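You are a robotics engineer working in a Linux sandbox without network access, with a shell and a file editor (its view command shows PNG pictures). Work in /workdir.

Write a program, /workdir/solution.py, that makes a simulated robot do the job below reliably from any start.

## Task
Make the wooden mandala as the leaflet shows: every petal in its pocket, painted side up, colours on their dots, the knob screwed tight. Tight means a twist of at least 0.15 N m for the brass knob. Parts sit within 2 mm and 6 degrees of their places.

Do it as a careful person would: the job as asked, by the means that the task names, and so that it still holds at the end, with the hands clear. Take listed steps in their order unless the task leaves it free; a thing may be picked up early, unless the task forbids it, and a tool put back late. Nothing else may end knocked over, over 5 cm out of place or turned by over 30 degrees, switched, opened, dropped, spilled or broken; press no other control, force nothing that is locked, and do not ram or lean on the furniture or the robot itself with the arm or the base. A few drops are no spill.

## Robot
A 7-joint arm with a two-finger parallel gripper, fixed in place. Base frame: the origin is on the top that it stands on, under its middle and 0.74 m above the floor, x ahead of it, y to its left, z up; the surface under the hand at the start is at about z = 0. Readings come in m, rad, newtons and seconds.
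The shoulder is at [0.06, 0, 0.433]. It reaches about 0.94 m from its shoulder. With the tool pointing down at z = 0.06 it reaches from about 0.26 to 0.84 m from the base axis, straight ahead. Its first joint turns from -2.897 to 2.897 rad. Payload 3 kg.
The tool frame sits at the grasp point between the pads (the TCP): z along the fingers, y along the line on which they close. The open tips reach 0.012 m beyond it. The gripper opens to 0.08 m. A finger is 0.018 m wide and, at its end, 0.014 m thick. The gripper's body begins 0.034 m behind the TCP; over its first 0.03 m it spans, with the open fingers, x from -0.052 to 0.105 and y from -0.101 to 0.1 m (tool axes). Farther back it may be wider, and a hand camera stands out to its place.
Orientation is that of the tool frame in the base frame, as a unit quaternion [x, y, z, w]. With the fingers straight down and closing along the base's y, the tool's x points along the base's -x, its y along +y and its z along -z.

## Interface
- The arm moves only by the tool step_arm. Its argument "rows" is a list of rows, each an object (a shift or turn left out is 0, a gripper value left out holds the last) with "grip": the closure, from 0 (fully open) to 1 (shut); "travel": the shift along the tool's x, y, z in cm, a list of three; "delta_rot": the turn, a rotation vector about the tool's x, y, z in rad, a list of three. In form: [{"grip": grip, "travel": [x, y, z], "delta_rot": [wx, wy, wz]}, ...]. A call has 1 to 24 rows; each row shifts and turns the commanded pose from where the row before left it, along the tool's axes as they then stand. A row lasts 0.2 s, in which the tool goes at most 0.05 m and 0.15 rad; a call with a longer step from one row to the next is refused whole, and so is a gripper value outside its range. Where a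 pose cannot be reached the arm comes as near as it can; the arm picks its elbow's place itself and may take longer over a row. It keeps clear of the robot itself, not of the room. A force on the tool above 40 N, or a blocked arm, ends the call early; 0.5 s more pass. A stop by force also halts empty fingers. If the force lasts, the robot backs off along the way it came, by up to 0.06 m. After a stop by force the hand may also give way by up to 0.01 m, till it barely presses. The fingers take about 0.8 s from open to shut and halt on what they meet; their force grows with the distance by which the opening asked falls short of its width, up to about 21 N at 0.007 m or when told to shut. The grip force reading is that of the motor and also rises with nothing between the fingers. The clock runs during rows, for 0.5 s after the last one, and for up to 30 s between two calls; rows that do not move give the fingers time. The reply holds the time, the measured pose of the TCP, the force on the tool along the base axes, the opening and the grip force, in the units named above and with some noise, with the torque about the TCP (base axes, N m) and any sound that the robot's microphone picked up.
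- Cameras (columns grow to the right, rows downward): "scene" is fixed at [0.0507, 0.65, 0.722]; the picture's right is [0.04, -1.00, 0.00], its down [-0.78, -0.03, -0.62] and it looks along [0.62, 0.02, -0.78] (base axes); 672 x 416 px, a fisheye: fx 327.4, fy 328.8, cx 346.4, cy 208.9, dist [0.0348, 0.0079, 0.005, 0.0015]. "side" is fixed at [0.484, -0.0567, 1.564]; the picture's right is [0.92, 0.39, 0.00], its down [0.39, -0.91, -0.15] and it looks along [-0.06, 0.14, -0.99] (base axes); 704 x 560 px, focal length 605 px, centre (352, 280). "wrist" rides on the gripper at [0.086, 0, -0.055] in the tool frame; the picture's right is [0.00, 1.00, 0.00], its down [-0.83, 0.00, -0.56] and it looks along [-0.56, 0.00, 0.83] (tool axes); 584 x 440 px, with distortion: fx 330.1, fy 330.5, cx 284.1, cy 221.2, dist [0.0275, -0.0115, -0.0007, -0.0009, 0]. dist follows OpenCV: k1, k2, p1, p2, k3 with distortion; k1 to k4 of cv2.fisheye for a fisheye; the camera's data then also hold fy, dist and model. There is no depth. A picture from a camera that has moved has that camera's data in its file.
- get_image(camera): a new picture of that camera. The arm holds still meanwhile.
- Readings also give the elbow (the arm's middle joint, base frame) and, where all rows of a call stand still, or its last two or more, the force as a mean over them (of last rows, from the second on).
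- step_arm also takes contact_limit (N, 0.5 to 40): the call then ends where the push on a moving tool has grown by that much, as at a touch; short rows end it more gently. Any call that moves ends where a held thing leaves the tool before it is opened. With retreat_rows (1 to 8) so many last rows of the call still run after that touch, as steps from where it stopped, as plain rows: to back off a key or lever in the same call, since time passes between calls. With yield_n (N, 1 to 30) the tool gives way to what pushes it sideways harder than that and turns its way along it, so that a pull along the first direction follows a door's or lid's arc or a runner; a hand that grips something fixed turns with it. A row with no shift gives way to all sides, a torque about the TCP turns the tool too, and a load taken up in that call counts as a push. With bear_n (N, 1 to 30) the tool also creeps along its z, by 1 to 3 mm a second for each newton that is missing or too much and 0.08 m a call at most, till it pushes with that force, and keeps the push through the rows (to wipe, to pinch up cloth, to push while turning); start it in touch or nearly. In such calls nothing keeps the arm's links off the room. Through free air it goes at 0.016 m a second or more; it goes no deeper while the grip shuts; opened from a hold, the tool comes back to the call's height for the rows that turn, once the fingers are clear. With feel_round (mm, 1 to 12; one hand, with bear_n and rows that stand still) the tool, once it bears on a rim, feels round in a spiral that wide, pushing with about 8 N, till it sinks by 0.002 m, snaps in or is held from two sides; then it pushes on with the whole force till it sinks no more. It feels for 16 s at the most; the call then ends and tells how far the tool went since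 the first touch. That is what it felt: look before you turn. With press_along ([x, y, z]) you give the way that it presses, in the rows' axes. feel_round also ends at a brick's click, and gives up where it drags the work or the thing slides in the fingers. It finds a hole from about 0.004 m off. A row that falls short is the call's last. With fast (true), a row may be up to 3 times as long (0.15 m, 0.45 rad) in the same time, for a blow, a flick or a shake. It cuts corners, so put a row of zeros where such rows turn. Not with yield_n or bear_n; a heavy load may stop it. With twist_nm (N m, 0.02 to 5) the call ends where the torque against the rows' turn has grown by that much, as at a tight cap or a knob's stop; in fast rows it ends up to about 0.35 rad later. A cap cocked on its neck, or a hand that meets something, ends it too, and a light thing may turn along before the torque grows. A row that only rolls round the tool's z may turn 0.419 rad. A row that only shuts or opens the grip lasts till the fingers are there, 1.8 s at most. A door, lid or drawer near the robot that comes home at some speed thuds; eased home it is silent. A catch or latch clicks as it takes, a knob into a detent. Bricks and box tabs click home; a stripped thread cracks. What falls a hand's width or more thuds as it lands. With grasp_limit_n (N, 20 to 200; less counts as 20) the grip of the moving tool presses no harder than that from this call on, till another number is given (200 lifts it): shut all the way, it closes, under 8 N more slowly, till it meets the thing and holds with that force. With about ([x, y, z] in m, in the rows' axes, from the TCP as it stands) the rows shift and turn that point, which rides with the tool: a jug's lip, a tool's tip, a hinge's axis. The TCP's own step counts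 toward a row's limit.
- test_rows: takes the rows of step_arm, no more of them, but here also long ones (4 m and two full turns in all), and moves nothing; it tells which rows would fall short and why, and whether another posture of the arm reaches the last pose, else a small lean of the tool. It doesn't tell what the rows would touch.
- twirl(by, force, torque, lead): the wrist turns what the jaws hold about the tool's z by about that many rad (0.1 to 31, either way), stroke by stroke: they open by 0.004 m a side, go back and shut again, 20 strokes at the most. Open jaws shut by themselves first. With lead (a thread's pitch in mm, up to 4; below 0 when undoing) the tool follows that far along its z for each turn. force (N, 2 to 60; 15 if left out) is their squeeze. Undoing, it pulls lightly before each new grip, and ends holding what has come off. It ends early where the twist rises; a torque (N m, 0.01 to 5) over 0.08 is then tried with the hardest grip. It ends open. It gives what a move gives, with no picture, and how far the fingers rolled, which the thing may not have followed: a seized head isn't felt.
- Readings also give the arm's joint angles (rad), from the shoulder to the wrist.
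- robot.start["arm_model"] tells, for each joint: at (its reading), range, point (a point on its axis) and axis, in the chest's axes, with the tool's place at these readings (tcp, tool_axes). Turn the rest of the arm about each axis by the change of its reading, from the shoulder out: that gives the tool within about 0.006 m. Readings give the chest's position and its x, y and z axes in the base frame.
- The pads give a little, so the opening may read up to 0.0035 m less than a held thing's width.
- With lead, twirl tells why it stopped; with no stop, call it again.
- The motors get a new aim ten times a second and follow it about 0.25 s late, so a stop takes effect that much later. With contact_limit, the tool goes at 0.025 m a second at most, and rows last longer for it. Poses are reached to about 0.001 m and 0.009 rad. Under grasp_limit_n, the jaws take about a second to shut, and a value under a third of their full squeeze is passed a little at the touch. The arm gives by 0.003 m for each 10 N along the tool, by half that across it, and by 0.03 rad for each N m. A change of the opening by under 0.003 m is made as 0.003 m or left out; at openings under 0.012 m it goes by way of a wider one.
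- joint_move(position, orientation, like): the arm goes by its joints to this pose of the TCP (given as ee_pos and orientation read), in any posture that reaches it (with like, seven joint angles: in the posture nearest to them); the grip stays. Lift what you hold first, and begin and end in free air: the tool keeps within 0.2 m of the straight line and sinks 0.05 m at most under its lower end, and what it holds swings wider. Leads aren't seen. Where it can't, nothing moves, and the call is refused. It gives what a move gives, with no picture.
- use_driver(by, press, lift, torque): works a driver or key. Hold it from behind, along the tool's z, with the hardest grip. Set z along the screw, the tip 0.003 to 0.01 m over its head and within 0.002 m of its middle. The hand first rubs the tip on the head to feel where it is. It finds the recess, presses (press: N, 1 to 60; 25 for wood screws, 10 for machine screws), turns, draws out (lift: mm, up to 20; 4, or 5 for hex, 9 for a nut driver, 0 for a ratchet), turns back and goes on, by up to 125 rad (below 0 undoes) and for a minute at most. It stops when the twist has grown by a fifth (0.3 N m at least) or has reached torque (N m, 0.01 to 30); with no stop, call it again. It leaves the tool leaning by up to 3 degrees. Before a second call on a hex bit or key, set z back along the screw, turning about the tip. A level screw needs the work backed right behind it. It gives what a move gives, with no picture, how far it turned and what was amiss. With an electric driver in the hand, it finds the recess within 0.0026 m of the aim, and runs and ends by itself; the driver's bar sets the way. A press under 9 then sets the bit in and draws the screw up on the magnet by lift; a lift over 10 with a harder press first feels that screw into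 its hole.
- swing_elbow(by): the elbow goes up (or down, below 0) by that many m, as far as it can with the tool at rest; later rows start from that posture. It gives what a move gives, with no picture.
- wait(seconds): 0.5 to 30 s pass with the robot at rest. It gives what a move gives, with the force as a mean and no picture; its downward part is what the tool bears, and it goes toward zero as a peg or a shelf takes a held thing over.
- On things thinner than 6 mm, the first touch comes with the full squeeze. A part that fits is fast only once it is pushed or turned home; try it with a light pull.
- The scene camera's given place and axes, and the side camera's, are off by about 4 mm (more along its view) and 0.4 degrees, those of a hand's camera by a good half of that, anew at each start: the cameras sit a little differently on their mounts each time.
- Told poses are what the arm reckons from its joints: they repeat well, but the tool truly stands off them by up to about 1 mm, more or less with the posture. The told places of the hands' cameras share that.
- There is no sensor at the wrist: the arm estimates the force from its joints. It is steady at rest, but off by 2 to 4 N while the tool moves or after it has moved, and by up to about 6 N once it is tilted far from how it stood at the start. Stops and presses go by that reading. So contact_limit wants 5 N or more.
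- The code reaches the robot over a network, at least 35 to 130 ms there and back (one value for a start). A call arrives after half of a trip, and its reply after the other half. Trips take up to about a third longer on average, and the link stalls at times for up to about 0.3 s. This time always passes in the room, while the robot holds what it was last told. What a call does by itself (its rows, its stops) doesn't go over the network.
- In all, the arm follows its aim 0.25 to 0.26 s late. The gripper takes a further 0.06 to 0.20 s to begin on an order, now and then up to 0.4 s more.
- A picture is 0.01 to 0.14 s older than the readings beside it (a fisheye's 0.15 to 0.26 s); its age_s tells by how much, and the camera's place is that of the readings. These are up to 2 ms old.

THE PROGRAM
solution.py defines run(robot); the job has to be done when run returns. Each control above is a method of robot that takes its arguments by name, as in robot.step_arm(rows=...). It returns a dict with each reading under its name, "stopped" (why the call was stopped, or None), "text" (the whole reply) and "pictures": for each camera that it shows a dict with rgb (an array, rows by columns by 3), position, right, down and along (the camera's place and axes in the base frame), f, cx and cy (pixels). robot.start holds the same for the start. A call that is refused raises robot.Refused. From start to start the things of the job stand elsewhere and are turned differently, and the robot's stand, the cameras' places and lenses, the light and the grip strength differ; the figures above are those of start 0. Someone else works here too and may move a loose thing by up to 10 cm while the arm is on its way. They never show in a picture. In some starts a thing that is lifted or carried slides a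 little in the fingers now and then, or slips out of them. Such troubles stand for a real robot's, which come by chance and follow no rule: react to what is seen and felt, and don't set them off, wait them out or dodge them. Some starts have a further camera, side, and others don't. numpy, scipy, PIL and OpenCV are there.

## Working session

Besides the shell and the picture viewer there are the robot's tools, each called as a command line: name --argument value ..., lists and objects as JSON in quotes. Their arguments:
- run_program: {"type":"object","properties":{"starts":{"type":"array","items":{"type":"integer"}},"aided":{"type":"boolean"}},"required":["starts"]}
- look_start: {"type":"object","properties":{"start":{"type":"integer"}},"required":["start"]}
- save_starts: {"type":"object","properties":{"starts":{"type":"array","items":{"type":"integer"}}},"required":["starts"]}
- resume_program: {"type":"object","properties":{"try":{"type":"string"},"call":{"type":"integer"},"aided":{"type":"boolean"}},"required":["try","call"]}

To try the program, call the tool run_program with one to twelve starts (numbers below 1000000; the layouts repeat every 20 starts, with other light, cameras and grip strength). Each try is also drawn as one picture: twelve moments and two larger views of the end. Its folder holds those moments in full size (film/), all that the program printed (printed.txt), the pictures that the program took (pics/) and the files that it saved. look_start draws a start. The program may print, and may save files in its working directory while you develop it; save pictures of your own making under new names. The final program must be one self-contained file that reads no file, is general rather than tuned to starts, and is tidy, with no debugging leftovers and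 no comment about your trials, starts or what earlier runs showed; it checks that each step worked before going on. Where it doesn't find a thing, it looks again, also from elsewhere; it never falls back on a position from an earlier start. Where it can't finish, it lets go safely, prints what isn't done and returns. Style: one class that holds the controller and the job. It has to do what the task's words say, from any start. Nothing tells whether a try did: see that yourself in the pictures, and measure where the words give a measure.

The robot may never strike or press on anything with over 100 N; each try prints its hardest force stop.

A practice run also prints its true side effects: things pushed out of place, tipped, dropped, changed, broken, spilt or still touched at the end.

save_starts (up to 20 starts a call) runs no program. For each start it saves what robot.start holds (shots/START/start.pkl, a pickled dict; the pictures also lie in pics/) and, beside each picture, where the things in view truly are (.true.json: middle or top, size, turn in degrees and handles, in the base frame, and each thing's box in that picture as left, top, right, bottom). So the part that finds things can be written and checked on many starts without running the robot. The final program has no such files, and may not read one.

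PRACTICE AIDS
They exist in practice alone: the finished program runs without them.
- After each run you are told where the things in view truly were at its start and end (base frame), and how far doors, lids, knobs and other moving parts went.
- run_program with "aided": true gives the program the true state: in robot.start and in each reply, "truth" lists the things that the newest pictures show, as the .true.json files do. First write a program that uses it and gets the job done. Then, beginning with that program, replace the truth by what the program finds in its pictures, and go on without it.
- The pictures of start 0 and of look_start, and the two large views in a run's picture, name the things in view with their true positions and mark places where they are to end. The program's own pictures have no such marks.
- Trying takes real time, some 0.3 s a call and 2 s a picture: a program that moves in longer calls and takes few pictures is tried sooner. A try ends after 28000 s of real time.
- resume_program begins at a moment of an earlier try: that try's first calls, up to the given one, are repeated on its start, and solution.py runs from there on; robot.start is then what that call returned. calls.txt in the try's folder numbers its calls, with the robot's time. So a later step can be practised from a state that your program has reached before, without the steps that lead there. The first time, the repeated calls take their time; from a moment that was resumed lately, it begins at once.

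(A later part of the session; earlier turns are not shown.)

run_program --starts '[66,75]' --aided true

```text
start 66: the program ran to its end; ended at 1039 s after 659 calls; force stops 0; side effects: none; picture: runs/026_start66/film.png
truly, at the start (base frame, m): red petal middle [0.406, 0.04, 0.008], turned -36.0 degrees; orange petal middle [0.214, -0.61, 0.008], turned -11.0 degrees; yellow petal middle [0.399, -0.167, 0.008], turned -8.0 degrees; green petal middle [0.12, -0.435, 0.008], turned -42.0 degrees; blue petal middle [0.578, -0.195, 0.008], turned -83.0 degrees; purple petal middle [-0.018, -0.317, 0.008], turned -67.0 degrees; pink petal middle [0.496, 0.082, 0.008], turned -101.0 degrees; dotted petal middle [0.358, 0.133, 0.01], turned 88.0 degrees; dotted petal middle [0.044, -0.382, 0.01], turned 153.0 degrees; dotted petal middle [0.534, -0.111, 0.01], turned -21.0 degrees; dotted petal middle [-0.117, -0.241, 0.01], turned -32.0 degrees; dotted petal middle [0.214, 0.023, 0.01], turned 14.0 degrees; dotted petal middle [0.029, -0.687, 0.01], turned -113.0 degrees; dotted petal middle [0.377, -0.064, 0.01], turned 73.0 degrees; scalloped disc middle [0.018, -0.584, 0.006], turned 43.0 degrees; brass knob middle [0.041, -0.51, 0.009], turned 117.0 degrees
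truly, at the end (base frame, m): red petal middle [0.42, 0.203, 0.008], turned 56.0 degrees; orange petal middle [0.214, -0.61, 0.008], turned -11.0 degrees; yellow petal middle [0.254, 0.259, 0.008], turned 41.0 degrees; green petal middle [0.12, -0.435, 0.008], turned -42.0 degrees; blue petal middle [0.578, -0.195, 0.008], turned -83.0 degrees; purple petal middle [-0.018, -0.317, 0.008], turned -67.0 degrees; pink petal middle [0.496, 0.082, 0.008], turned -101.0 degrees; dotted petal middle [-0.263, -0.255, 0.01], turned -134.0 degrees; dotted petal middle [0.044, -0.382, 0.01], turned 153.0 degrees; dotted petal middle [0.534, -0.111, 0.01], turned -21.0 degrees; dotted petal middle [-0.117, -0.241, 0.01], turned -32.0 degrees; dotted petal middle [0.214, 0.023, 0.01], turned 14.0 degrees; dotted petal middle [0.029, -0.687, 0.01], turned -113.0 degrees; dotted petal middle [0.377, -0.064, 0.01], turned 73.0 degrees; scalloped disc middle [-0.043, -0.5, 0.006], turned -153.0 degrees; brass knob middle [-0.08, -0.486, 0.014], turned -98.0 degrees

start 75: the program ran to its end; ended at 1273 s after 750 calls; force stops 2, the hardest at 40 N; side effects: none; picture: runs/026_start75/film.png
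truly, at the start (base frame, m): red petal middle [0.327, 0.37, 0.008], turned 162.0 degrees; orange petal middle [0.391, -0.307, 0.008], turned 0.0 degrees; yellow petal middle [0.494, 0.342, 0.008], turned -90.0 degrees; green petal middle [0.403, -0.164, 0.008], turned 156.0 degrees; blue petal middle [0.417, 0.274, 0.008], turned 82.0 degrees; purple petal middle [0.345, -0.377, 0.008], turned -13.0 degrees; pink petal middle [0.22, 0.373, 0.008], turned -19.0 degrees; dotted petal middle [0.408, 0.514, 0.01], turned -175.0 degrees; dotted petal middle [0.313, -0.125, 0.01], turned 19.0 degrees; dotted petal middle [0.26, 0.521, 0.01], turned 98.0 degrees; dotted petal middle [0.125, -0.198, 0.01], turned -25.0 degrees; dotted petal middle [0.325, 0.456, 0.01], turned 3.0 degrees; dotted petal middle [0.6, -0.247, 0.01], turned -159.0 degrees; dotted petal middle [0.173, 0.489, 0.01], turned 127.0 degrees; scalloped disc middle [0.519, -0.225, 0.006], turned 94.0 degrees; brass knob middle [0.251, -0.163, 0.009], turned 6.0 degrees
truly, at the end (base frame, m): red petal middle [0.071, 0.467, 0.008], turned -130.0 degrees; orange petal middle [0.391, -0.307, 0.008], turned 0.0 degrees; yellow petal middle [0.032, 0.349, 0.008], turned -102.0 degrees; green petal middle [0.403, -0.164, 0.008], turned 156.0 degrees; blue petal middle [0.417, 0.274, 0.008], turned 82.0 degrees; purple petal middle [0.345, -0.377, 0.008], turned -13.0 degrees; pink petal middle [0.22, 0.373, 0.008], turned -19.0 degrees; dotted petal middle [0.408, 0.514, 0.01], turned -175.0 degrees; dotted petal middle [0.094, -0.386, 0.01], turned -118.0 degrees; dotted petal middle [0.26, 0.521, 0.01], turned 98.0 degrees; dotted petal middle [0.125, -0.198, 0.01], turned -25.0 degrees; dotted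 petal middle [0.325, 0.456, 0.01], turned 3.0 degrees; dotted petal middle [0.6, -0.247, 0.01], turned -159.0 degrees; dotted petal middle [0.173, 0.489, 0.01], turned 127.0 degrees; scalloped disc middle [-0.025, 0.465, 0.006], turned 153.0 degrees; brass knob middle [0.214, -0.338, 0.009], turned -146.0 degrees
```

```bash
cd /workdir && grep -h "STATE\|NOT TAKEN\|LOST\|call [0-9]* [a-z_]* \[\|shut\|Error\|REFUSED\|> relay\|body\|confirm.*False\|> survey" runs/026_start*/trace.txt | sed 's/  */ /g; s/F \[.*gap//; s/.mean force: [^]]*\].,//; s/{name=\([a-z]*\)[^}]*}/\1/' | cut -c1-120
```

```text
> survey @30.8
STATE down knob [ 41.4 -509.3 8.4] y-0 l0 ([0.041, -0.51, 0.009], 117.0, 0) pic 13
 shut 0.0272 43.7
 body 1 1.00 [ 36. -506.9 12.5] <30.0 -500.9 13.2 y45.6 l94.8>
 body 2 1.00 [ 36. -506.8 12.6] <29.8 -501.1 13.5 y47.6 l96.0>
STATE down knob [ 36.1 -506.8 13.8] y48 l90 ([0.036, -0.506, 0.014], 48.0, 90) pic 17
 shut 0.0272 43.5
STATE down knob [ 36.1 -509.3 8.4] y0 l0 ([0.036, -0.506, 0.009], -28.0, 180) pic 19
 shut 0.027 42.8
 body 1 1.00 [ 37.9 -516.8 14.1] <32.8 -510.0 14.9 y37.2 l95.4>
 body 2 1.00 [ 38.6 -517.2 13.1] <33.3 -510.5 13.9 y38.4 l95.1>
STATE down knob [ 38.6 -517.2 13.8] y38 l90 ([0.038, -0.517, 0.014], 36.0, 90) pic 23
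 shut 0.027 42.8
STATE down knob [ 38.4 -519.9 8.4] y0 l0 ([0.038, -0.518, 0.009], -37.0, 180) pic 25
 shut 0.0268 43.4
 body 1 1.00 [ 32.2 -522.1 15. ] <40.6 -523.1 16.0 y-96.9 l96.4>
 body 2 1.00 [ 31.9 -521.9 14.6] <40.3 -522.8 15.6 y-95.7 l96.7>
STATE down knob [ 31.9 -521.9 13.8] y-96 l90 ([0.031, -0.521, 0.014], -99.0, 90) pic 29
 shut 0.0272 43.0
STATE down knob [ 29.9 -522.4 8.4] y0 l0 ([0.032, -0.521, 0.009], -22.0, 180) pic 31
 shut 0.0262 42.8
 body 1 1.00 [ 35.8 -529.6 13.7] <28.1 -525.9 14.3 y64.4 l94.4>
 body 2 1.00 [ 35.9 -530.1 12.8] <28.3 -526.3 13.6 y63.7 l95.4>
STATE down knob [ 35.9 -530.1 13.8] y64 l90 ([0.035, -0.529, 0.014], -113.0, 90) pic 35
 > relay knob @264.4
 shut 0.0165 43.5
 body 1 1.00 [ -87.3 -483.7 12.6] <-95.1 -480.4 11.8 y67.4 l85.1>
 body 2 1.00 [ -87.2 -483. 13.5] <-94.6 -478.9 14.3 y61.4 l95.1>
STATE down knob [ -87.2 -483. 13.8] y61 l90 ([-0.087, -0.483, 0.014], -116.0, 90) pic 39
 shut 0.0272 43.4
STATE down knob [ -85. -484.4 8.4] y0 l0 ([-0.086, -0.482, 0.009], -45.0, 180) pic 41
 shut 0.027 43.2
 body 1 1.00 [ -78.1 -484.3 13.5] <-86.5 -484.7 14.1 y92.6 l94.0>
 body 2 1.00 [ -78.1 -484.3 13.6] <-86.5 -484.7 14.2 y92.7 l94.5>
STATE down knob [ -78. -484.3 13.8] y93 l90 ([-0.078, -0.484, 0.014], -86.0, 90) pic 45
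 shut 0.027 42.8
STATE down knob [ -81.3 -483.8 8.4] y-0 l0 ([-0.079, -0.484, 0.009], -44.0, 180) pic 47
 shut 0.0268 43.2
 body 1 1.00 [ -73.1 -482.3 13.9] <-81.2 -480.0 14.8 y74.4 l95.8>
 body 2 0.98 [ -72.8 -482.3 14. ] <-81.1 -480.4 13.9 y77.2 l89.4>
STATE down yellow [ 400.2 -167.1 7.9] y-8 l0 ([0.399, -0.167, 0.008], -8.0, 0) pic 52
 > relay yellow @421.0
 shut 0.0409 43.2
 call 283 step_arm [0.255, 0.2491, 0.0139]  0.0409 43.3 stopped in row 6: the force on the tool changed by as much as wa
STATE down yellow [257.3 250.4 7.9] y37 l0 ([0.257, 0.25, 0.008], 38.0, 0) pic 54
 shut 0.06 42.4
 body 1 1.00 [257.2 253.7 20.4] <252.3 259.9 20.6 y38.5 l91.4>
 body 2 1.00 [257.1 253.9 21.1] <252.1 260.2 21.3 y38.9 l91.7>
STATE down yellow [257.1 253.9 19.7] y39 l90 ([0.257, 0.254, 0.02], 39.0, 90) pic 58
 shut 0.0602 42.6
 body 1 1.00 [258.1 253.5 9.9] <257.8 253.4 1.9 y37.0 l1.8>
 body 2 1.00 [258.4 252.1 8. ] <258.3 252.1 -0.0 y38.1 l0.5>
STATE down yellow [258.4 252.1 7.9] y38 l180 ([0.258, 0.252, 0.008], 38.0, 180) pic 62
 shut 0.06 42.7
 body 1 1.00 [253.4 258.9 19.2] <248.5 265.1 19.0 y38.2 l88.6>
 body 2 1.00 [253.7 258.7 19.4] <248.8 265.0 19.2 y38.3 l88.9>
STATE up yellow [253.7 258.7 19.8] y38 l90 ([0.254, 0.258, 0.02], 39.0, 90) pic 66
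 shut 0.0606 42.9
STATE up yellow [253.7 259.1 7.9] y41 l0 ([0.254, 0.259, 0.008], 41.0, 0) pic 68
STATE down dotted [357.7 133.6 9.4] y88 l0 ([0.358, 0.133, 0.01], 88.0, 0) pic 68
 > relay dotted @577.1
 shut 0.0226 43.0
STATE down dotted [-249.8 -260.6 9.4] y-137 l0 ([-0.25, -0.26, 0.01], -137.0, 0) pic 70
 shut 0.0532 43.4
 body 1 1.00 [-255.8 -264.2 -0.8] <-249.4 -271.2 -1.5 y-136.7 l86.1>
 body 2 0.96 [-253.9 -259.5 8.2] <-247.2 -266.2 8.3 y-134.9 l90.8>
STATE down dotted [-253.9 -259.5 11. ] y-135 l90 ([-0.254, -0.257, 0.011], -135.0, 90) pic 74
 shut 0.053 43.0
 body 1 1.00 [-249.7 -262.5 5.2] <-250.2 -262.5 -4.3 y-138.3 l3.1>
 body 2 1.00 [-252.1 -262.5 7.8] <-251.2 -262.4 -1.6 y-137.2 l5.4>
STATE down dotted [-252.1 -262.5 9.4] y-137 l180 ([-0.252, -0.262, 0.01], -139.0, 180) pic 78
 shut 0.0532 42.7
 body 1 0.88 [-254.8 -261.4 5.6] <-249.6 -269.1 3.5 y-144.1 l77.2>
 body 2 0.83 [-256.7 -257.8 9.7] <-250.1 -264.7 9.1 y-136.1 l86.1>
 body 3 0.81 [-257. -258.4 10.1] <-250.5 -265.1 8.4 y-136.1 l79.9>
STATE up dotted [-257. -257.9 11. ] y-136 l90 ([-0.257, -0.258, 0.011], -136.0, 90) pic 83
 shut 0.053 42.8
STATE up dotted [-262.6 -255.7 9.4] y-134 l0 ([-0.263, -0.255, 0.01], -134.0, 0) pic 85
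STATE down disc [ 18.1 -585. 5.9] y17 l0 ([0.018, -0.584, 0.006], 43.0, 0) pic 85
 shut 0.0564 42.5
 body 1 1.00 [ 6.7 -571.9 27.2] <12.0 -569.2 27.2 y-63.4 l89.7>
 body 2 0.94 [ 6.3 -572.7 28.4] <11.6 -570.0 28.4 y-63.1 l90.4>
STATE down disc [ 6.3 -572.7 29.1] y-63 l90 ([0.006, -0.573, 0.028], 117.0, 90) pic 89
 shut 0.0555 43.4
 body 1 1.00 [ 6.4 -572.9 6.6] <6.5 -572.9 0.6 y-0.9 l1.3>
 body 2 1.00 [ 6.4 -572.9 6.7] <6.4 -572.8 0.7 y-0.3 l0.9>
STATE down disc [ 6.4 -572.9 5.9] y-0 l180 ([0.006, -0.572, 0.006], -169.0, 180) pic 93
 shut 0.0553 43.0
 body 1 1.00 [ -44.3 -499. 28. ] <-38.9 -496.2 28.0 y-62.5 l89.7>
 body 2 1.00 [ -45. -499.1 29. ] <-39.7 -496.3 29.0 y-61.8 l90.1>
STATE up disc [ -45.2 -499.3 29.1] y-61 l90 ([-0.045, -0.499, 0.029], 119.0, 90) pic 98
 shut 0.0568 43.0
 call 548 step_arm [-0.0447, -0.5001, 0.0232]  0.0568 42.7 stopped in row 13: the arm was blocked (forearm on something 
 call 549 step_arm [-0.0443, -0.5007, 0.0229]  0.0568 43.5 stopped in row 1: the arm was blocked (forearm on something o
 call 550 step_arm [-0.044, -0.5012, 0.0231]  0.0568 43.0 stopped in row 4: the arm was blocked (forearm on something ou
STATE up disc [ -42.9 -500.2 5.9] y1 l0 ([-0.043, -0.5, 0.006], -153.0, 0) pic 100
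STATE down red [406.9 40.3 7.9] y-36 l0 ([0.406, 0.04, 0.008], -36.0, 0) pic 101
 > relay red @880.6
 shut 0.0409 42.6
 call 570 step_arm [0.426, 0.1917, 0.0137]  0.0409 42.9 stopped in row 6: the force on the tool changed by as much as wa
STATE down red [427.9 194.5 7.9] y53 l0 ([0.427, 0.194, 0.008], 53.0, 0) pic 103
 shut 0.0602 43.3
 body 1 1.00 [422.9 200.1 19.1] <416.5 205.0 19.1 y52.8 l90.3>
 body 2 1.00 [422. 200.1 20.2] <415.6 204.9 20.2 y53.1 l90.1>
STATE down red [422. 200.1 19.7] y53 l90 ([0.421, 0.2, 0.02], 53.0, 90) pic 107
 shut 0.0604 43.0
 body 1 1.00 [424. 198.8 9.1] <423.9 198.4 1.1 y55.3 l3.2>
 body 2 1.00 [423.9 199.5 7.7] <423.8 199.4 -0.3 y54.9 l1.2>
STATE down red [423.9 199.5 7.9] y55 l180 ([0.424, 0.199, 0.008], 56.0, 180) pic 111
 shut 0.06 42.7
 call 631 step_arm [0.4243, 0.1986, 0.0209]  0.06 43.2 stopped in row 6: the force on the tool changed by as much as was
 body 1 1.00 [417.1 204.9 19.2] <410.4 209.2 19.1 y56.7 l89.5>
 body 2 0.96 [417.8 204.3 19.9] <411.3 208.9 19.9 y54.3 l89.6>
STATE up red [418.6 204.3 19.7] y54 l90 ([0.417, 0.204, 0.02], 55.0, 90) pic 115
 shut 0.0604 43.1
STATE up red [420.5 202.7 7.9] y56 l0 ([0.42, 0.203, 0.008], 56.0, 0) pic 117
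> survey @23.5
STATE down knob [ 251.4 -162.9 8.3] y0 l0 ([0.251, -0.163, 0.009], 6.0, 0) pic 11
 shut 0.0262 29.7
STATE down knob [ 250.3 -175.4 8.3] y-0 l0 ([0.251, -0.177, 0.009], -54.0, 180) pic 13
 > relay knob @84.7
 shut 0.0269 30.1
 call 55 step_arm [0.2079, -0.3313, 0.0137]  0.0269 29.8 stopped in row 6: the force on the tool changed by as much as w
STATE down knob [ 207.1 -331.9 8.3] y-0 l0 ([0.206, -0.329, 0.009], 171.0, 180) pic 15
 shut 0.0266 29.7
 body 1 1.00 [ 198.7 -334.4 12.4] <206.1 -330.3 12.4 y-61.0 l89.7>
 body 2 1.00 [ 198.9 -333.9 14.1] <206.4 -329.9 13.6 y-63.0 l86.1>
STATE down knob [ 198.9 -333.9 13.6] y-62 l90 ([0.2, -0.334, 0.014], 118.0, 90) pic 19
 shut 0.0273 29.9
STATE down knob [ 201.6 -335. 8.3] y0 l0 ([0.2, -0.334, 0.009], 159.0, 180) pic 21
 shut 0.0269 30.5
 call 112 step_arm [0.2027, -0.3352, 0.0167]  0.0269 29.6 stopped in row 6: the force on the tool changed by as much as 
 body 1 1.00 [ 208.9 -332.5 13.7] <200.5 -333.6 13.3 y97.2 l87.2>
 body 2 1.00 [ 209.2 -331.8 12.7] <200.8 -333.0 12.9 y97.9 l91.5>
STATE down knob [ 209.2 -331.8 13.7] y98 l90 ([0.209, -0.331, 0.014], 97.0, 90) pic 25
 shut 0.0273 30.5
STATE down knob [ 210.5 -333.8 8.3] y0 l0 ([0.209, -0.332, 0.009], 173.0, 180) pic 27
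 shut 0.0269 29.9
 call 152 step_arm [0.2113, -0.3329, 0.0167]  0.0269 30.4 stopped in row 6: the force on the tool changed by as much as 
 body 1 1.00 [ 215. -328.4 14.3] <207.5 -332.3 14.9 y117.5 l94.0>
 body 2 1.00 [ 215.8 -327.4 12.4] <208.1 -330.9 13.3 y114.3 l95.7>
STATE down knob [ 215.8 -327.4 13.7] y115 l90 ([0.216, -0.327, 0.014], 115.0, 90) pic 31
 shut 0.0273 30.0
STATE down knob [ 213.2 -330.7 8.3] y-0 l0 ([0.215, -0.328, 0.009], -169.0, 180) pic 33
 shut 0.0269 29.9
 call 192 step_arm [0.2122, -0.3316, 0.0189]  0.0269 30.3 stopped in row 6: the force on the tool changed by as much as 
 body 1 1.00 [ 208.7 -338.1 14.2] <215.1 -332.6 13.6 y-49.2 l86.1>
 body 2 1.00 [ 209.5 -338.2 13. ] <215.7 -332.4 12.6 y-46.9 l86.9>
STATE down knob [ 209.5 -338.2 13.7] y-47 l90 ([0.21, -0.337, 0.014], 131.0, 90) pic 37
 shut 0.0273 30.0
STATE down knob [ 209.3 -340.7 8.3] y0 l0 ([0.21, -0.338, 0.009], -157.0, 180) pic 39
 shut 0.0269 30.1
 body 1 1.00 [ 215.3 -337.2 13.3] <207.3 -340.0 12.8 y108.9 l86.6>
 body 2 1.00 [ 215.4 -337.2 13.6] <207.4 -340.0 13.0 y108.7 l86.2>
STATE down knob [ 215.4 -337.2 13.7] y109 l90 ([0.216, -0.337, 0.014], -73.0, 90) pic 43
 shut 0.0273 29.9
STATE down yellow [493.8 341.2 7.8] y-90 l0 ([0.494, 0.342, 0.008], -90.0, 0) pic 46
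 > relay yellow @468.3
 shut 0.0409 29.8
STATE down yellow [ 47.3 350. 7.7] y-89 l0 ([0.048, 0.35, 0.008], -89.0, 0) pic 48
 shut 0.0602 30.2
 call 293 step_arm [0.0468, 0.3493, 0.0254]  0.0602 30.0 stopped in row 6: the force on the tool changed by as much as w
 body 1 1.00 [ 42.7 347.6 21.1] <50.7 347.2 20.8 y-93.4 l87.9>
 body 2 1.00 [ 42.9 347.8 21. ] <50.8 347.3 20.7 y-93.1 l88.0>
STATE down yellow [ 42.9 347.8 20.1] y-93 l90 ([0.043, 0.348, 0.02], -93.0, 90) pic 52
 shut 0.0605 29.6
 body 1 1.00 [ 39.3 347.6 8.8] <40.0 347.9 0.8 y-97.4 l5.2>
 body 2 1.00 [ 39.4 347.8 8.5] <40.0 348.0 0.5 y-96.6 l5.2>
STATE down yellow [ 39.3 347.8 7.8] y-97 l180 ([0.039, 0.348, 0.008], -97.0, 180) pic 56
 shut 0.0602 29.6
 call 337 step_arm [0.0392, 0.3477, 0.0242]  0.0602 30.0 stopped in row 6: the force on the tool changed by as much as w
 body 1 1.00 [ 32.1 347.7 18.5] <40.0 346.4 18.6 y-98.6 l90.8>
 body 2 1.00 [ 33.1 347.9 19.8] <41.0 346.8 19.7 y-98.0 l89.6>
STATE up yellow [ 33.1 347.9 19.6] y-98 l90 ([0.033, 0.348, 0.02], -98.0, 90) pic 60
 shut 0.0605 29.9
 REFUSED joint_move it found no way there; nothing moved
 REFUSED joint_move it found no way there; nothing moved
 REFUSED joint_move it found no way there; nothing moved
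STATE up yellow [ 32. 348.8 7.8] y-102 l0 ([0.032, 0.349, 0.008], -102.0, 0) pic 62
STATE down dotted [ 312.4 -124.7 9.3] y19 l0 ([0.313, -0.125, 0.01], 19.0, 0) pic 62
 > relay dotted @640.6
 shut 0.0227 30.0
STATE down dotted [ 86.6 -371.2 9.3] y-115 l0 ([0.087, -0.371, 0.01], -115.0, 0) pic 64
 shut 0.0532 30.3
 body 1 0.96 [ 91.1 -384. -3.5] <99.6 -388.2 -4.6 y-115.8 l83.8>
 body 2 0.92 [ 92.4 -378.1 7.3] <101.1 -382.0 6.9 y-114.4 l87.8>
STATE down dotted [ 92.4 -378.1 10.9] y-114 l90 ([0.093, -0.376, 0.011], -115.0, 90) pic 68
 shut 0.0536 30.1
 body 1 1.00 [ 92.5 -382.5 7. ] <92.2 -382.0 -2.4 y-115.4 l3.5>
 body 2 1.00 [ 92.6 -382.7 6.7] <92.3 -382.2 -2.8 y-115.2 l3.4>
STATE down dotted [ 92.6 -382.7 9.3] y-115 l180 ([0.092, -0.381, 0.01], -114.0, 180) pic 72
 shut 0.0532 30.0
 body 1 0.79 [ 96.2 -384.2 8. ] <104.5 -388.7 8.7 y-117.8 l94.2>
 body 2 0.94 [ 97.3 -386. 10.5] <106.0 -389.9 10.6 y-113.8 l90.6>
STATE up dotted [ 97.1 -385.9 10.8] y-115 l90 ([0.097, -0.385, 0.011], -115.0, 90) pic 76
 shut 0.0532 29.4
STATE up dotted [ 93.6 -386.5 9.3] y-118 l0 ([0.094, -0.386, 0.01], -118.0, 0) pic 78
STATE down disc [ 518. -225.6 5.8] y17 l0 ([0.519, -0.225, 0.006], 94.0, 0) pic 79
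 > relay disc @816.3
 shut 0.0563 29.7
STATE down disc [ 7.5 509.7 5.8] y-2 l0 ([0.008, 0.51, 0.006], -131.0, 0) pic 81
 shut 0.0563 29.1
 body 1 1.00 [ -1.3 506.5 25.5] <4.3 504.4 25.4 y-110.1 l89.1>
 body 2 0.69 [ -1.5 508.2 27.4] <4.1 506.1 27.3 y-109.7 l89.8>
 body 3 0.39 [ -8.6 511.4 28.6] <-13.9 513.1 30.8 y73.3 l111.6>
 body 4 0.69 [ -1.4 508.5 27.4] <4.3 506.4 27.4 y-110.2 l89.9>
STATE down disc [ -1.5 508.5 28.9] y-110 l90 ([-0.001, 0.509, 0.028], -110.0, 90) pic 87
 shut 0.0556 30.0
 body 1 1.00 [ -4.9 508.5 2.8] <0.6 510.4 4.2 y-71.6 l102.7>
 body 2 0.71 [ -4.6 508.7 9.2] <-3.4 508.2 3.4 y-0.1 l12.4>
 body 3 0.75 [ -4.3 509.2 9.2] <-3.4 508.4 3.3 y-1.3 l11.5>
STATE down disc [ -4.3 509.2 9.2] y-1 l169 ([-0.003, 0.509, 0.006], -95.0, 180) pic 92
 > relay disc @947.0
 call 555 step_arm [-0.0044, 0.5098, 0.0129]  0.0707 0.0 stopped in row 1: the force on the tool passed its limit at 40 
 call 557 step_arm [-0.005, 0.5091, 0.0122]  0.0623 0.4 stopped in row 1: the force on the tool passed its limit at 40 N
 shut 0.0623 0.4
NOT TAKEN
 body 1 0.96 [ -4.5 508.9 5.6] <-4.5 508.8 -0.4 y0.5 l0.8>
 body 2 0.96 [ -4.7 508.9 6. ] <-4.8 508.8 0.0 y2.5 l1.2>
STATE up disc [ -4.7 508.9 5.8] y2 l180 ([-0.005, 0.509, 0.006], -95.0, 180) pic 96
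 shut 0.0563 29.7
 body 1 0.67 [-24.5 512.1 22.1] <-18.9 511.2 20.1 y-100.7 l70.6>
 body 2 0.60 [-24.5 511.6 22.7] <-19.0 510.7 20.5 y-97.4 l68.0>
 body 3 0.40 [-20.8 509.8 29.1] <-15.3 509.1 26.9 y-99.1 l68.2>
 body 4 0.43 [-21.7 509.6 28.7] <-27.1 510.4 31.2 y79.8 l114.9>
STATE up disc [-21.7 509.6 28.7] y80 l65 ([-0.014, 0.508, 0.028], -104.0, 90) pic 102
 > relay disc @1012.9
 - confirm disc view = False cpu 0.6
NOT TAKEN
 body 1 0.62 [-31. 511.2 19.2] <-25.7 509.6 17.1 y-109.7 l69.6>
 body 2 0.71 [-13.6 507.9 27.5] <-7.8 506.4 27.5 y-104.5 l89.5>
 body 3 0.78 [-13.7 508.3 27.6] <-19.5 509.7 27.6 y75.8 l90.6>
STATE up disc [-13.7 508.3 29. ] y76 l90 ([-0.014, 0.508, 0.028], -104.0, 90) pic 108
 - confirm disc view = False cpu 1.0
 > survey disc @1039.5
 body 1 0.62 [-41.8 464.4 19.1] <-36.3 462.7 17.4 y-108.2 l72.8>
 body 2 0.75 [-24.9 462.4 28.6] <-30.8 463.9 28.6 y75.8 l90.2>
 body 3 0.42 [-33.4 465.8 31.4] <-38.6 467.3 34.1 y76.1 l116.9>
 body 4 0.39 [-33.3 465.5 30.6] <-38.4 467.5 33.0 y70.8 l113.5>
 body 1 1.00 [-23.7 464.6 26.2] <-17.9 463.1 26.1 y-104.0 l88.7>
 body 2 0.96 [-23.9 464.5 26.5] <-18.1 463.0 26.3 y-104.1 l88.8>
STATE up disc [-23.9 464.5 29. ] y-104 l90 ([-0.025, 0.463, 0.029], 76.0, 90) pic 119
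 shut 0.056 29.8
STATE up disc [-25.2 464.4 5.8] y-2 l0 ([-0.025, 0.465, 0.006], 153.0, 0) pic 121
STATE down red [326.7 369.4 7.8] y162 l0 ([0.327, 0.37, 0.008], 162.0, 0) pic 121
 > relay red @1101.8
 shut 0.0409 30.2
STATE down red [ 87.9 469.8 7.8] y-108 l0 ([0.088, 0.47, 0.008], -108.0, 0) pic 123
 shut 0.0602 29.9
 body 1 1.00 [ 78.1 465.8 18. ] <85.7 463.3 17.8 y-108.4 l88.4>
 body 2 1.00 [ 78. 465.6 17.6] <85.7 463.2 17.4 y-107.8 l88.7>
STATE down red [ 78.1 465.6 18.4] y-107 l90 ([0.078, 0.466, 0.019], -107.0, 90) pic 127
 shut 0.0584 30.2
 body 1 1.00 [ 76.1 465.7 10. ] <76.5 466.0 2.0 y-125.9 l3.6>
 body 2 1.00 [ 75.8 464.8 8. ] <75.9 464.9 -0.0 y-126.4 l1.0>
STATE down red [ 75.8 464.8 7.8] y-126 l180 ([0.076, 0.465, 0.008], -126.0, 180) pic 131
 shut 0.0602 30.0
 body 1 1.00 [ 69.1 467.3 19.3] <75.4 462.4 19.4 y-127.5 l90.6>
 body 2 1.00 [ 69.1 467.3 19.1] <75.4 462.5 19.1 y-127.5 l90.4>
STATE up red [ 69.3 467.3 19.6] y-127 l90 ([0.069, 0.468, 0.02], -127.0, 90) pic 135
 shut 0.0605 30.3
STATE up red [ 70.4 466.6 7.8] y-130 l0 ([0.071, 0.467, 0.008], -130.0, 0) pic 137
```

```bash
cd /workdir; ls; ls dev src; wc -l src/*; cat src/a_head.py src/b_things.py
```

```text
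__pycache__
dev
pics
runs
shots
solution.py
src
start0
v
dev:
EXP.py
ba18.pkl
cal18.pkl
cam.py
crop.py
ev.sh
exp_head.py
foot.pkl
k1.py
k2.py
k3.py
kin.py
knobs.pkl
layouts.pkl
leafs.pkl
lib.py
m18.py
mk.sh
o1.txt
o2.txt
p1.py
p2.py
p3.py
p4.py
pocket0.npy
pocket1.npy
prints.pkl
s1.py
s2.py
s3.py
sheet.py
show.py
t1.py
t10.py
t11.py
t12.py
t13.py
t2.py
t3.py
t4.py
t5.py
t6.py
t7.py
t8.py
t9.py
u1.py
u10.py
u11.py
u2.py
u3.py
u4.py
u5.py
u6.py
u7.py
u8.py
u9.py
w1.py
w2.py
w3.py
w4.py
w5.py
w6.py
w7.py
w8.py

src:
a_head.py
b_things.py
c_vision.py
d_arm.py
e_job.py
z_debug.py
   84 src/a_head.py
  123 src/b_things.py
  334 src/c_vision.py
  283 src/d_arm.py
  842 src/e_job.py
   91 src/z_debug.py
 1757 total
"""Builds the wooden mandala with a 7-joint arm, guided by the camera on its wrist.

Lengths are in metres and angles in radians, except for outlines, which are listed in
millimetres. A pose is a 4 x 4 matrix in the base frame. A part's frame lies in the middle
of its foot, with z up and x toward its tip.
"""
import heapq
from dataclasses import dataclass, field
from types import SimpleNamespace

import cv2
import numpy as np
from scipy.ndimage import gaussian_filter1d, maximum_filter
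from scipy.optimize import linear_sum_assignment
from scipy.spatial import ConvexHull
from scipy.spatial.transform import Rotation

UP = np.array([0.0, 0.0, 1.0])


# ---------------------------------------------------------------- poses

def turn(axis, angle):
    """Rotation matrices about a coordinate axis (0, 1, 2) for one angle or an array of them."""
    angle = np.asarray(angle, float)
    i, j = (axis + 1) % 3, (axis + 2) % 3
    matrix = np.zeros(angle.shape + (3, 3))
    matrix[..., axis, axis] = 1
    matrix[..., i, i] = matrix[..., j, j] = np.cos(angle)
    matrix[..., j, i] = np.sin(angle)
    matrix[..., i, j] = -np.sin(angle)
    return matrix


def pose_of(position=(0, 0, 0), rotation=np.eye(3)):
    pose = np.eye(4)
    pose[:3, :3], pose[:3, 3] = rotation, position
    return pose


def flat(x, y, z, yaw=0.0):
    return pose_of((x, y, z), turn(2, yaw))


def nudge(pose, step):
    """The pose shifted by step[:3] and turned by step[3:], both in its own axes."""
    return pose @ pose_of(step[:3], cv2.Rodrigues(np.array(step[3:], float))[0])


def offset(pose, other):
    """The step that nudges a pose onto another."""
    between = np.linalg.inv(pose) @ other
    return np.r_[between[:3, 3], Rotation.from_matrix(between[:3, :3]).as_rotvec()]


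def shifted(pose, shift):
    return pose_of(pose[:3, 3] + shift, pose[:3, :3])


def carry(pose, points):
    return points @ pose[:3, :3].T + pose[:3, 3]


def yaw_of(pose):
    return np.arctan2(pose[1, 0], pose[0, 0])


def lean_of(pose):
    return np.arccos(np.clip(pose[2, 2], -1, 1))


def apart(pose, other):
    """Level distance between two poses."""
    return np.linalg.norm(pose[:2, 3] - other[:2, 3])


def wrap(angle):
    return (angle + np.pi) % (2 * np.pi) - np.pi


def pointing_down(yaw, tilt=0.0):
    """Tool axes with the camera behind the fingers as seen along yaw, and raised by tilt."""
    return turn(2, yaw) @ turn(1, tilt) @ np.diag([-1.0, 1.0, -1.0])


# ---------------------------------------------------------------- the things of the job

def leaf(*half):
    """A counter-clockwise outline from its half on the +y side, listed from foot to tip."""
    half = np.array(half, float) / 1000
    return np.vstack([half * [1, -1], half[half[:, 1] > 0][::-1]])


def circle(x, y, diameter, corners=16):
    angles = np.arange(corners) * 2 * np.pi / corners
    return (np.c_[np.cos(angles), np.sin(angles)] * diameter / 2 / np.cos(np.pi / corners) + [x, y]) / 1000


def line(*points):
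    return np.array(points, float) / 1000


def closed(outline):
    return np.vstack([outline, outline[:1]])


def around(outline, count):
    """Copies of an outline, turned evenly round the origin."""
    return [outline @ turn(2, 2 * np.pi * k / count)[:2, :2].T for k in range(count)]


def at_height(outline, z):
    return np.c_[outline, np.full(len(outline), z)]


def prism(outline, low, high):
    return np.vstack([at_height(outline, low), at_height(outline, high)])


def drawing(z, shade, marks, spacing, frame=np.eye(4)):
    """A flat print at height z. Each mark is (outline, shade): a patch of that shade, or a thin
    dark line where the shade is None. It comes with points along all edges, their normals
    (toward the brighter side) and whether they lie on a line."""
    points, normals, on_line = [], [], []
    for outline, inside in marks:
        path = outline if inside is None else closed(outline)
        for a, b in zip(path[:-1], path[1:]):
            length = np.linalg.norm(b - a)
            count = max(1, round(length / spacing))
            outward = np.array([b[1] - a[1], a[0] - b[0], 0]) / length
            for k in range(count):
                points.append(np.r_[a + (b - a) * (k + 0.5) / count, z])
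                normals.append(outward if inside is None or inside < 0.8 else -outward)
                on_line.append(inside is None)
    normals = np.array(normals) @ frame[:3, :3].T
    return SimpleNamespace(z=z, shade=shade, marks=marks, points=carry(frame, np.array(points)), normals=normals,
                           tangents=np.cross(normals, frame[:3, 2]), on_line=np.array(on_line))


POCKETS = 7
BOARD_RADIUS, BOARD_TOP, POCKET_FLOOR, HUB_TOP, STUD_TOP = 0.14, 0.023, 0.017, 0.036, 0.0565
OUTER_SEAT, INNER_SEAT, COLOUR_DOT = 0.1003, 0.0488, 0.0965
OUTER_POCKET = leaf((69.5, 9), (78.5, 17), (89.5, 21.5), (101.8, 20.6), (114.1, 14.7), (124.1, 7.8), (131.4, 1.7))
INNER_POCKET = leaf((21.5, 5.2), (29.4, 9.7), (39.2, 12.3), (50.2, 11.8), (61.1, 8.5), (69.8, 4.6), (76.4, 1.1))
BOARD = drawing(BOARD_TOP, 0.55, (
    [(circle(0, 0, 279.8, 160), 1.0)]
    + [(pocket, 0.5) for pocket in around(OUTER_POCKET @ turn(2, np.pi / POCKETS)[:2, :2].T, POCKETS)]
    + [(pocket, 0.5) for pocket in around(INNER_POCKET, POCKETS)]
    + [(dot, 0.2) for x, size in ((94, 8.1), (107, 6.2), (118, 4.4), (127, 2.8))
       for dot in around(circle(x, 0, size, 8), POCKETS)]), 0.005)
HUB = prism(circle(0, 0, 26), BOARD_TOP, HUB_TOP)
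STUD = prism(circle(0, 0, 8), HUB_TOP, STUD_TOP)

PETAL_OUTLINE = leaf((-30.2, 8.7), (-21.8, 16.1), (-11, 20.6), (1, 19.8), (13.2, 14), (23, 7.2), (30.2, 1.1))
PETAL_PRINT = drawing(0.016, 0.5, (
    [(closed(leaf((-28.46, 7.88), (-20.86, 14.56), (-10.63, 18.78), (0.49, 18.01), (12.34, 12.38), (21.47, 6.16),
                  (27.95, 0.71))), None),
     (closed(leaf((-26.48, 4.72), (-21.52, 8.82), (-15.1, 11.38), (-7.98, 10.82), (-1, 7.71), (4.5, 4.17),
                  (8.91, 0.92))), None),
     (line((-25, 0), (26, 0)), None)]
    + [(circle(x, side * y, 2.25, 6), 1.0) for x, y in ((13.47, 4.22), (18.03, 3.56)) for side in (1, -1)]), 0.002)

DOTTED_OUTLINE = leaf((-26.6, 4.8), (-19.1, 8.9), (-9.7, 11.5), (1, 11), (11.5, 7.8), (20, 4.1), (26.6, 0.7))
DOTTED_PRINT = drawing(0.019, 0.2, (
    [(line((-24.85, 0), (-24.85, -3.75), (-18.46, -7.42), (-9.36, -9.84), (0.95, -9.39), (11.36, -6.14),
           (19.44, -2.57), (24.5, -0.5), (24.5, 0)), 1.0),
     (circle(-9.79, 4.71, 5.35, 10), 1.0), (circle(3.09, 4.36, 4.15, 10), 1.0)]
    + [(line((x, -1), end), None) for x, end in ((-20.09, (-16.3, -6.1)), (-12.72, (-7.78, -8.8)), (-5.26, (-0.41, -8.4)),
                                                 (2.34, (6.8, -6.2)), (10.2, (13.68, -3.4)))]), 0.0015)

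DISC_OUTLINE = circle(0, 0, 58, 24)
DISC_PRINT = drawing(0.012, 1.0, (
    [(closed(circle(0, 0, 39.15, 42)), None), (circle(0, 0, 9.2), 0.5)]
    + [(dot, 0.2) for dot in around(circle(22.35, 0, 3.25, 6), 14)]
    + [(arc, None) for arc in around(np.roll(circle(22.35, 0, 9.5, 12), 3, axis=0)[:7], 14)]), 0.003)

KNOB_OUTLINE = circle(0, 0, 28, 24)
KNOB_BODY = np.vstack([at_height(circle(0, 0, diameter, 24), z) for diameter, z in
                       ((24, 0), (27.6, 0.001), (27.6, 0.0103), (20, 0.014), (8, 0.017))])


def kind(outline, height, art, repeats, holds, sink, body=None):
    """What there is to know of a kind of part. Its print looks alike so many times in a turn (repeats).
    A hold is (heading in degrees, x in mm); sink is how far its foot has to stand out below the fingers."""
    return SimpleNamespace(outline=outline, height=height, art=art, repeats=repeats, holds=holds, sink=sink,
                           body=prism(outline, 0, height) if body is None else body,
                           centre=np.array([-0.003 * (repeats == 1), 0, height * (0.5 if body is None else 0.38)]))


PETAL = kind(PETAL_OUTLINE, 0.016, PETAL_PRINT, 1, [(0, -7), (24, -5), (-24, -5)], 0.0072)
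DOTTED = kind(DOTTED_OUTLINE, 0.019, DOTTED_PRINT, 1, [(0, 1.5), (0, 4.5), (0, -2)], 0.0076)
DISC = kind(DISC_OUTLINE, 0.012, DISC_PRINT, 14, [(k * 180 / 7, 0) for k in range(7)], 0.0025)
KNOB = kind(KNOB_OUTLINE, 0.017, None, 8, [(k * 22.5, 0) for k in range(8)], 0.0018, KNOB_BODY)

# The hue of each paint as an angle in degrees, as hue_of() gives it.
HUES = {'green': 201, 'yellow': 275, 'orange': 305, 'red': 15, 'pink': 45, 'purple': 77, 'blue': 127}
KINDS = {**dict.fromkeys(HUES, PETAL), 'dotted': DOTTED, 'disc': DISC, 'knob': KNOB}
LEAFLET_STEPS = (('green', 'yellow', 'orange', 'red'), ('pink', 'purple', 'blue'), ('dotted',) * POCKETS,
                 ('disc',), ('knob',))

# The leaflet's stand and the table, in a frame whose x points from the board to the leaflet.
SHEET_FOOT = drawing(0.003, 0.65, [(line((166, -211.5), (230, -211.5), (230, 211.5), (166, 211.5)), 1.0)], 0.01)
SHEET_FOOT_RIM = line((146, -240), (186, -240), (186, 240), (146, 240))
SHEET_EDGES = drawing(0.0, 0.65, [(line((0, -211.5), (299, -211.5), (299, 211.5), (0, 211.5)), 1.0)], 0.01,
                      pose_of((0.166, 0, 0.003), turn(1, -np.pi / 3)))
SHEET = np.array([(x, y, z) for y in (-0.214, 0.214) for x, z in ((0.162, 0), (0.316, 0.268), (0.365, 0.268), (0.365, 0))])
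TABLE_BACK, TABLE_FRONT, TABLE_SIDE = 0.385, -0.4, 0.59
```

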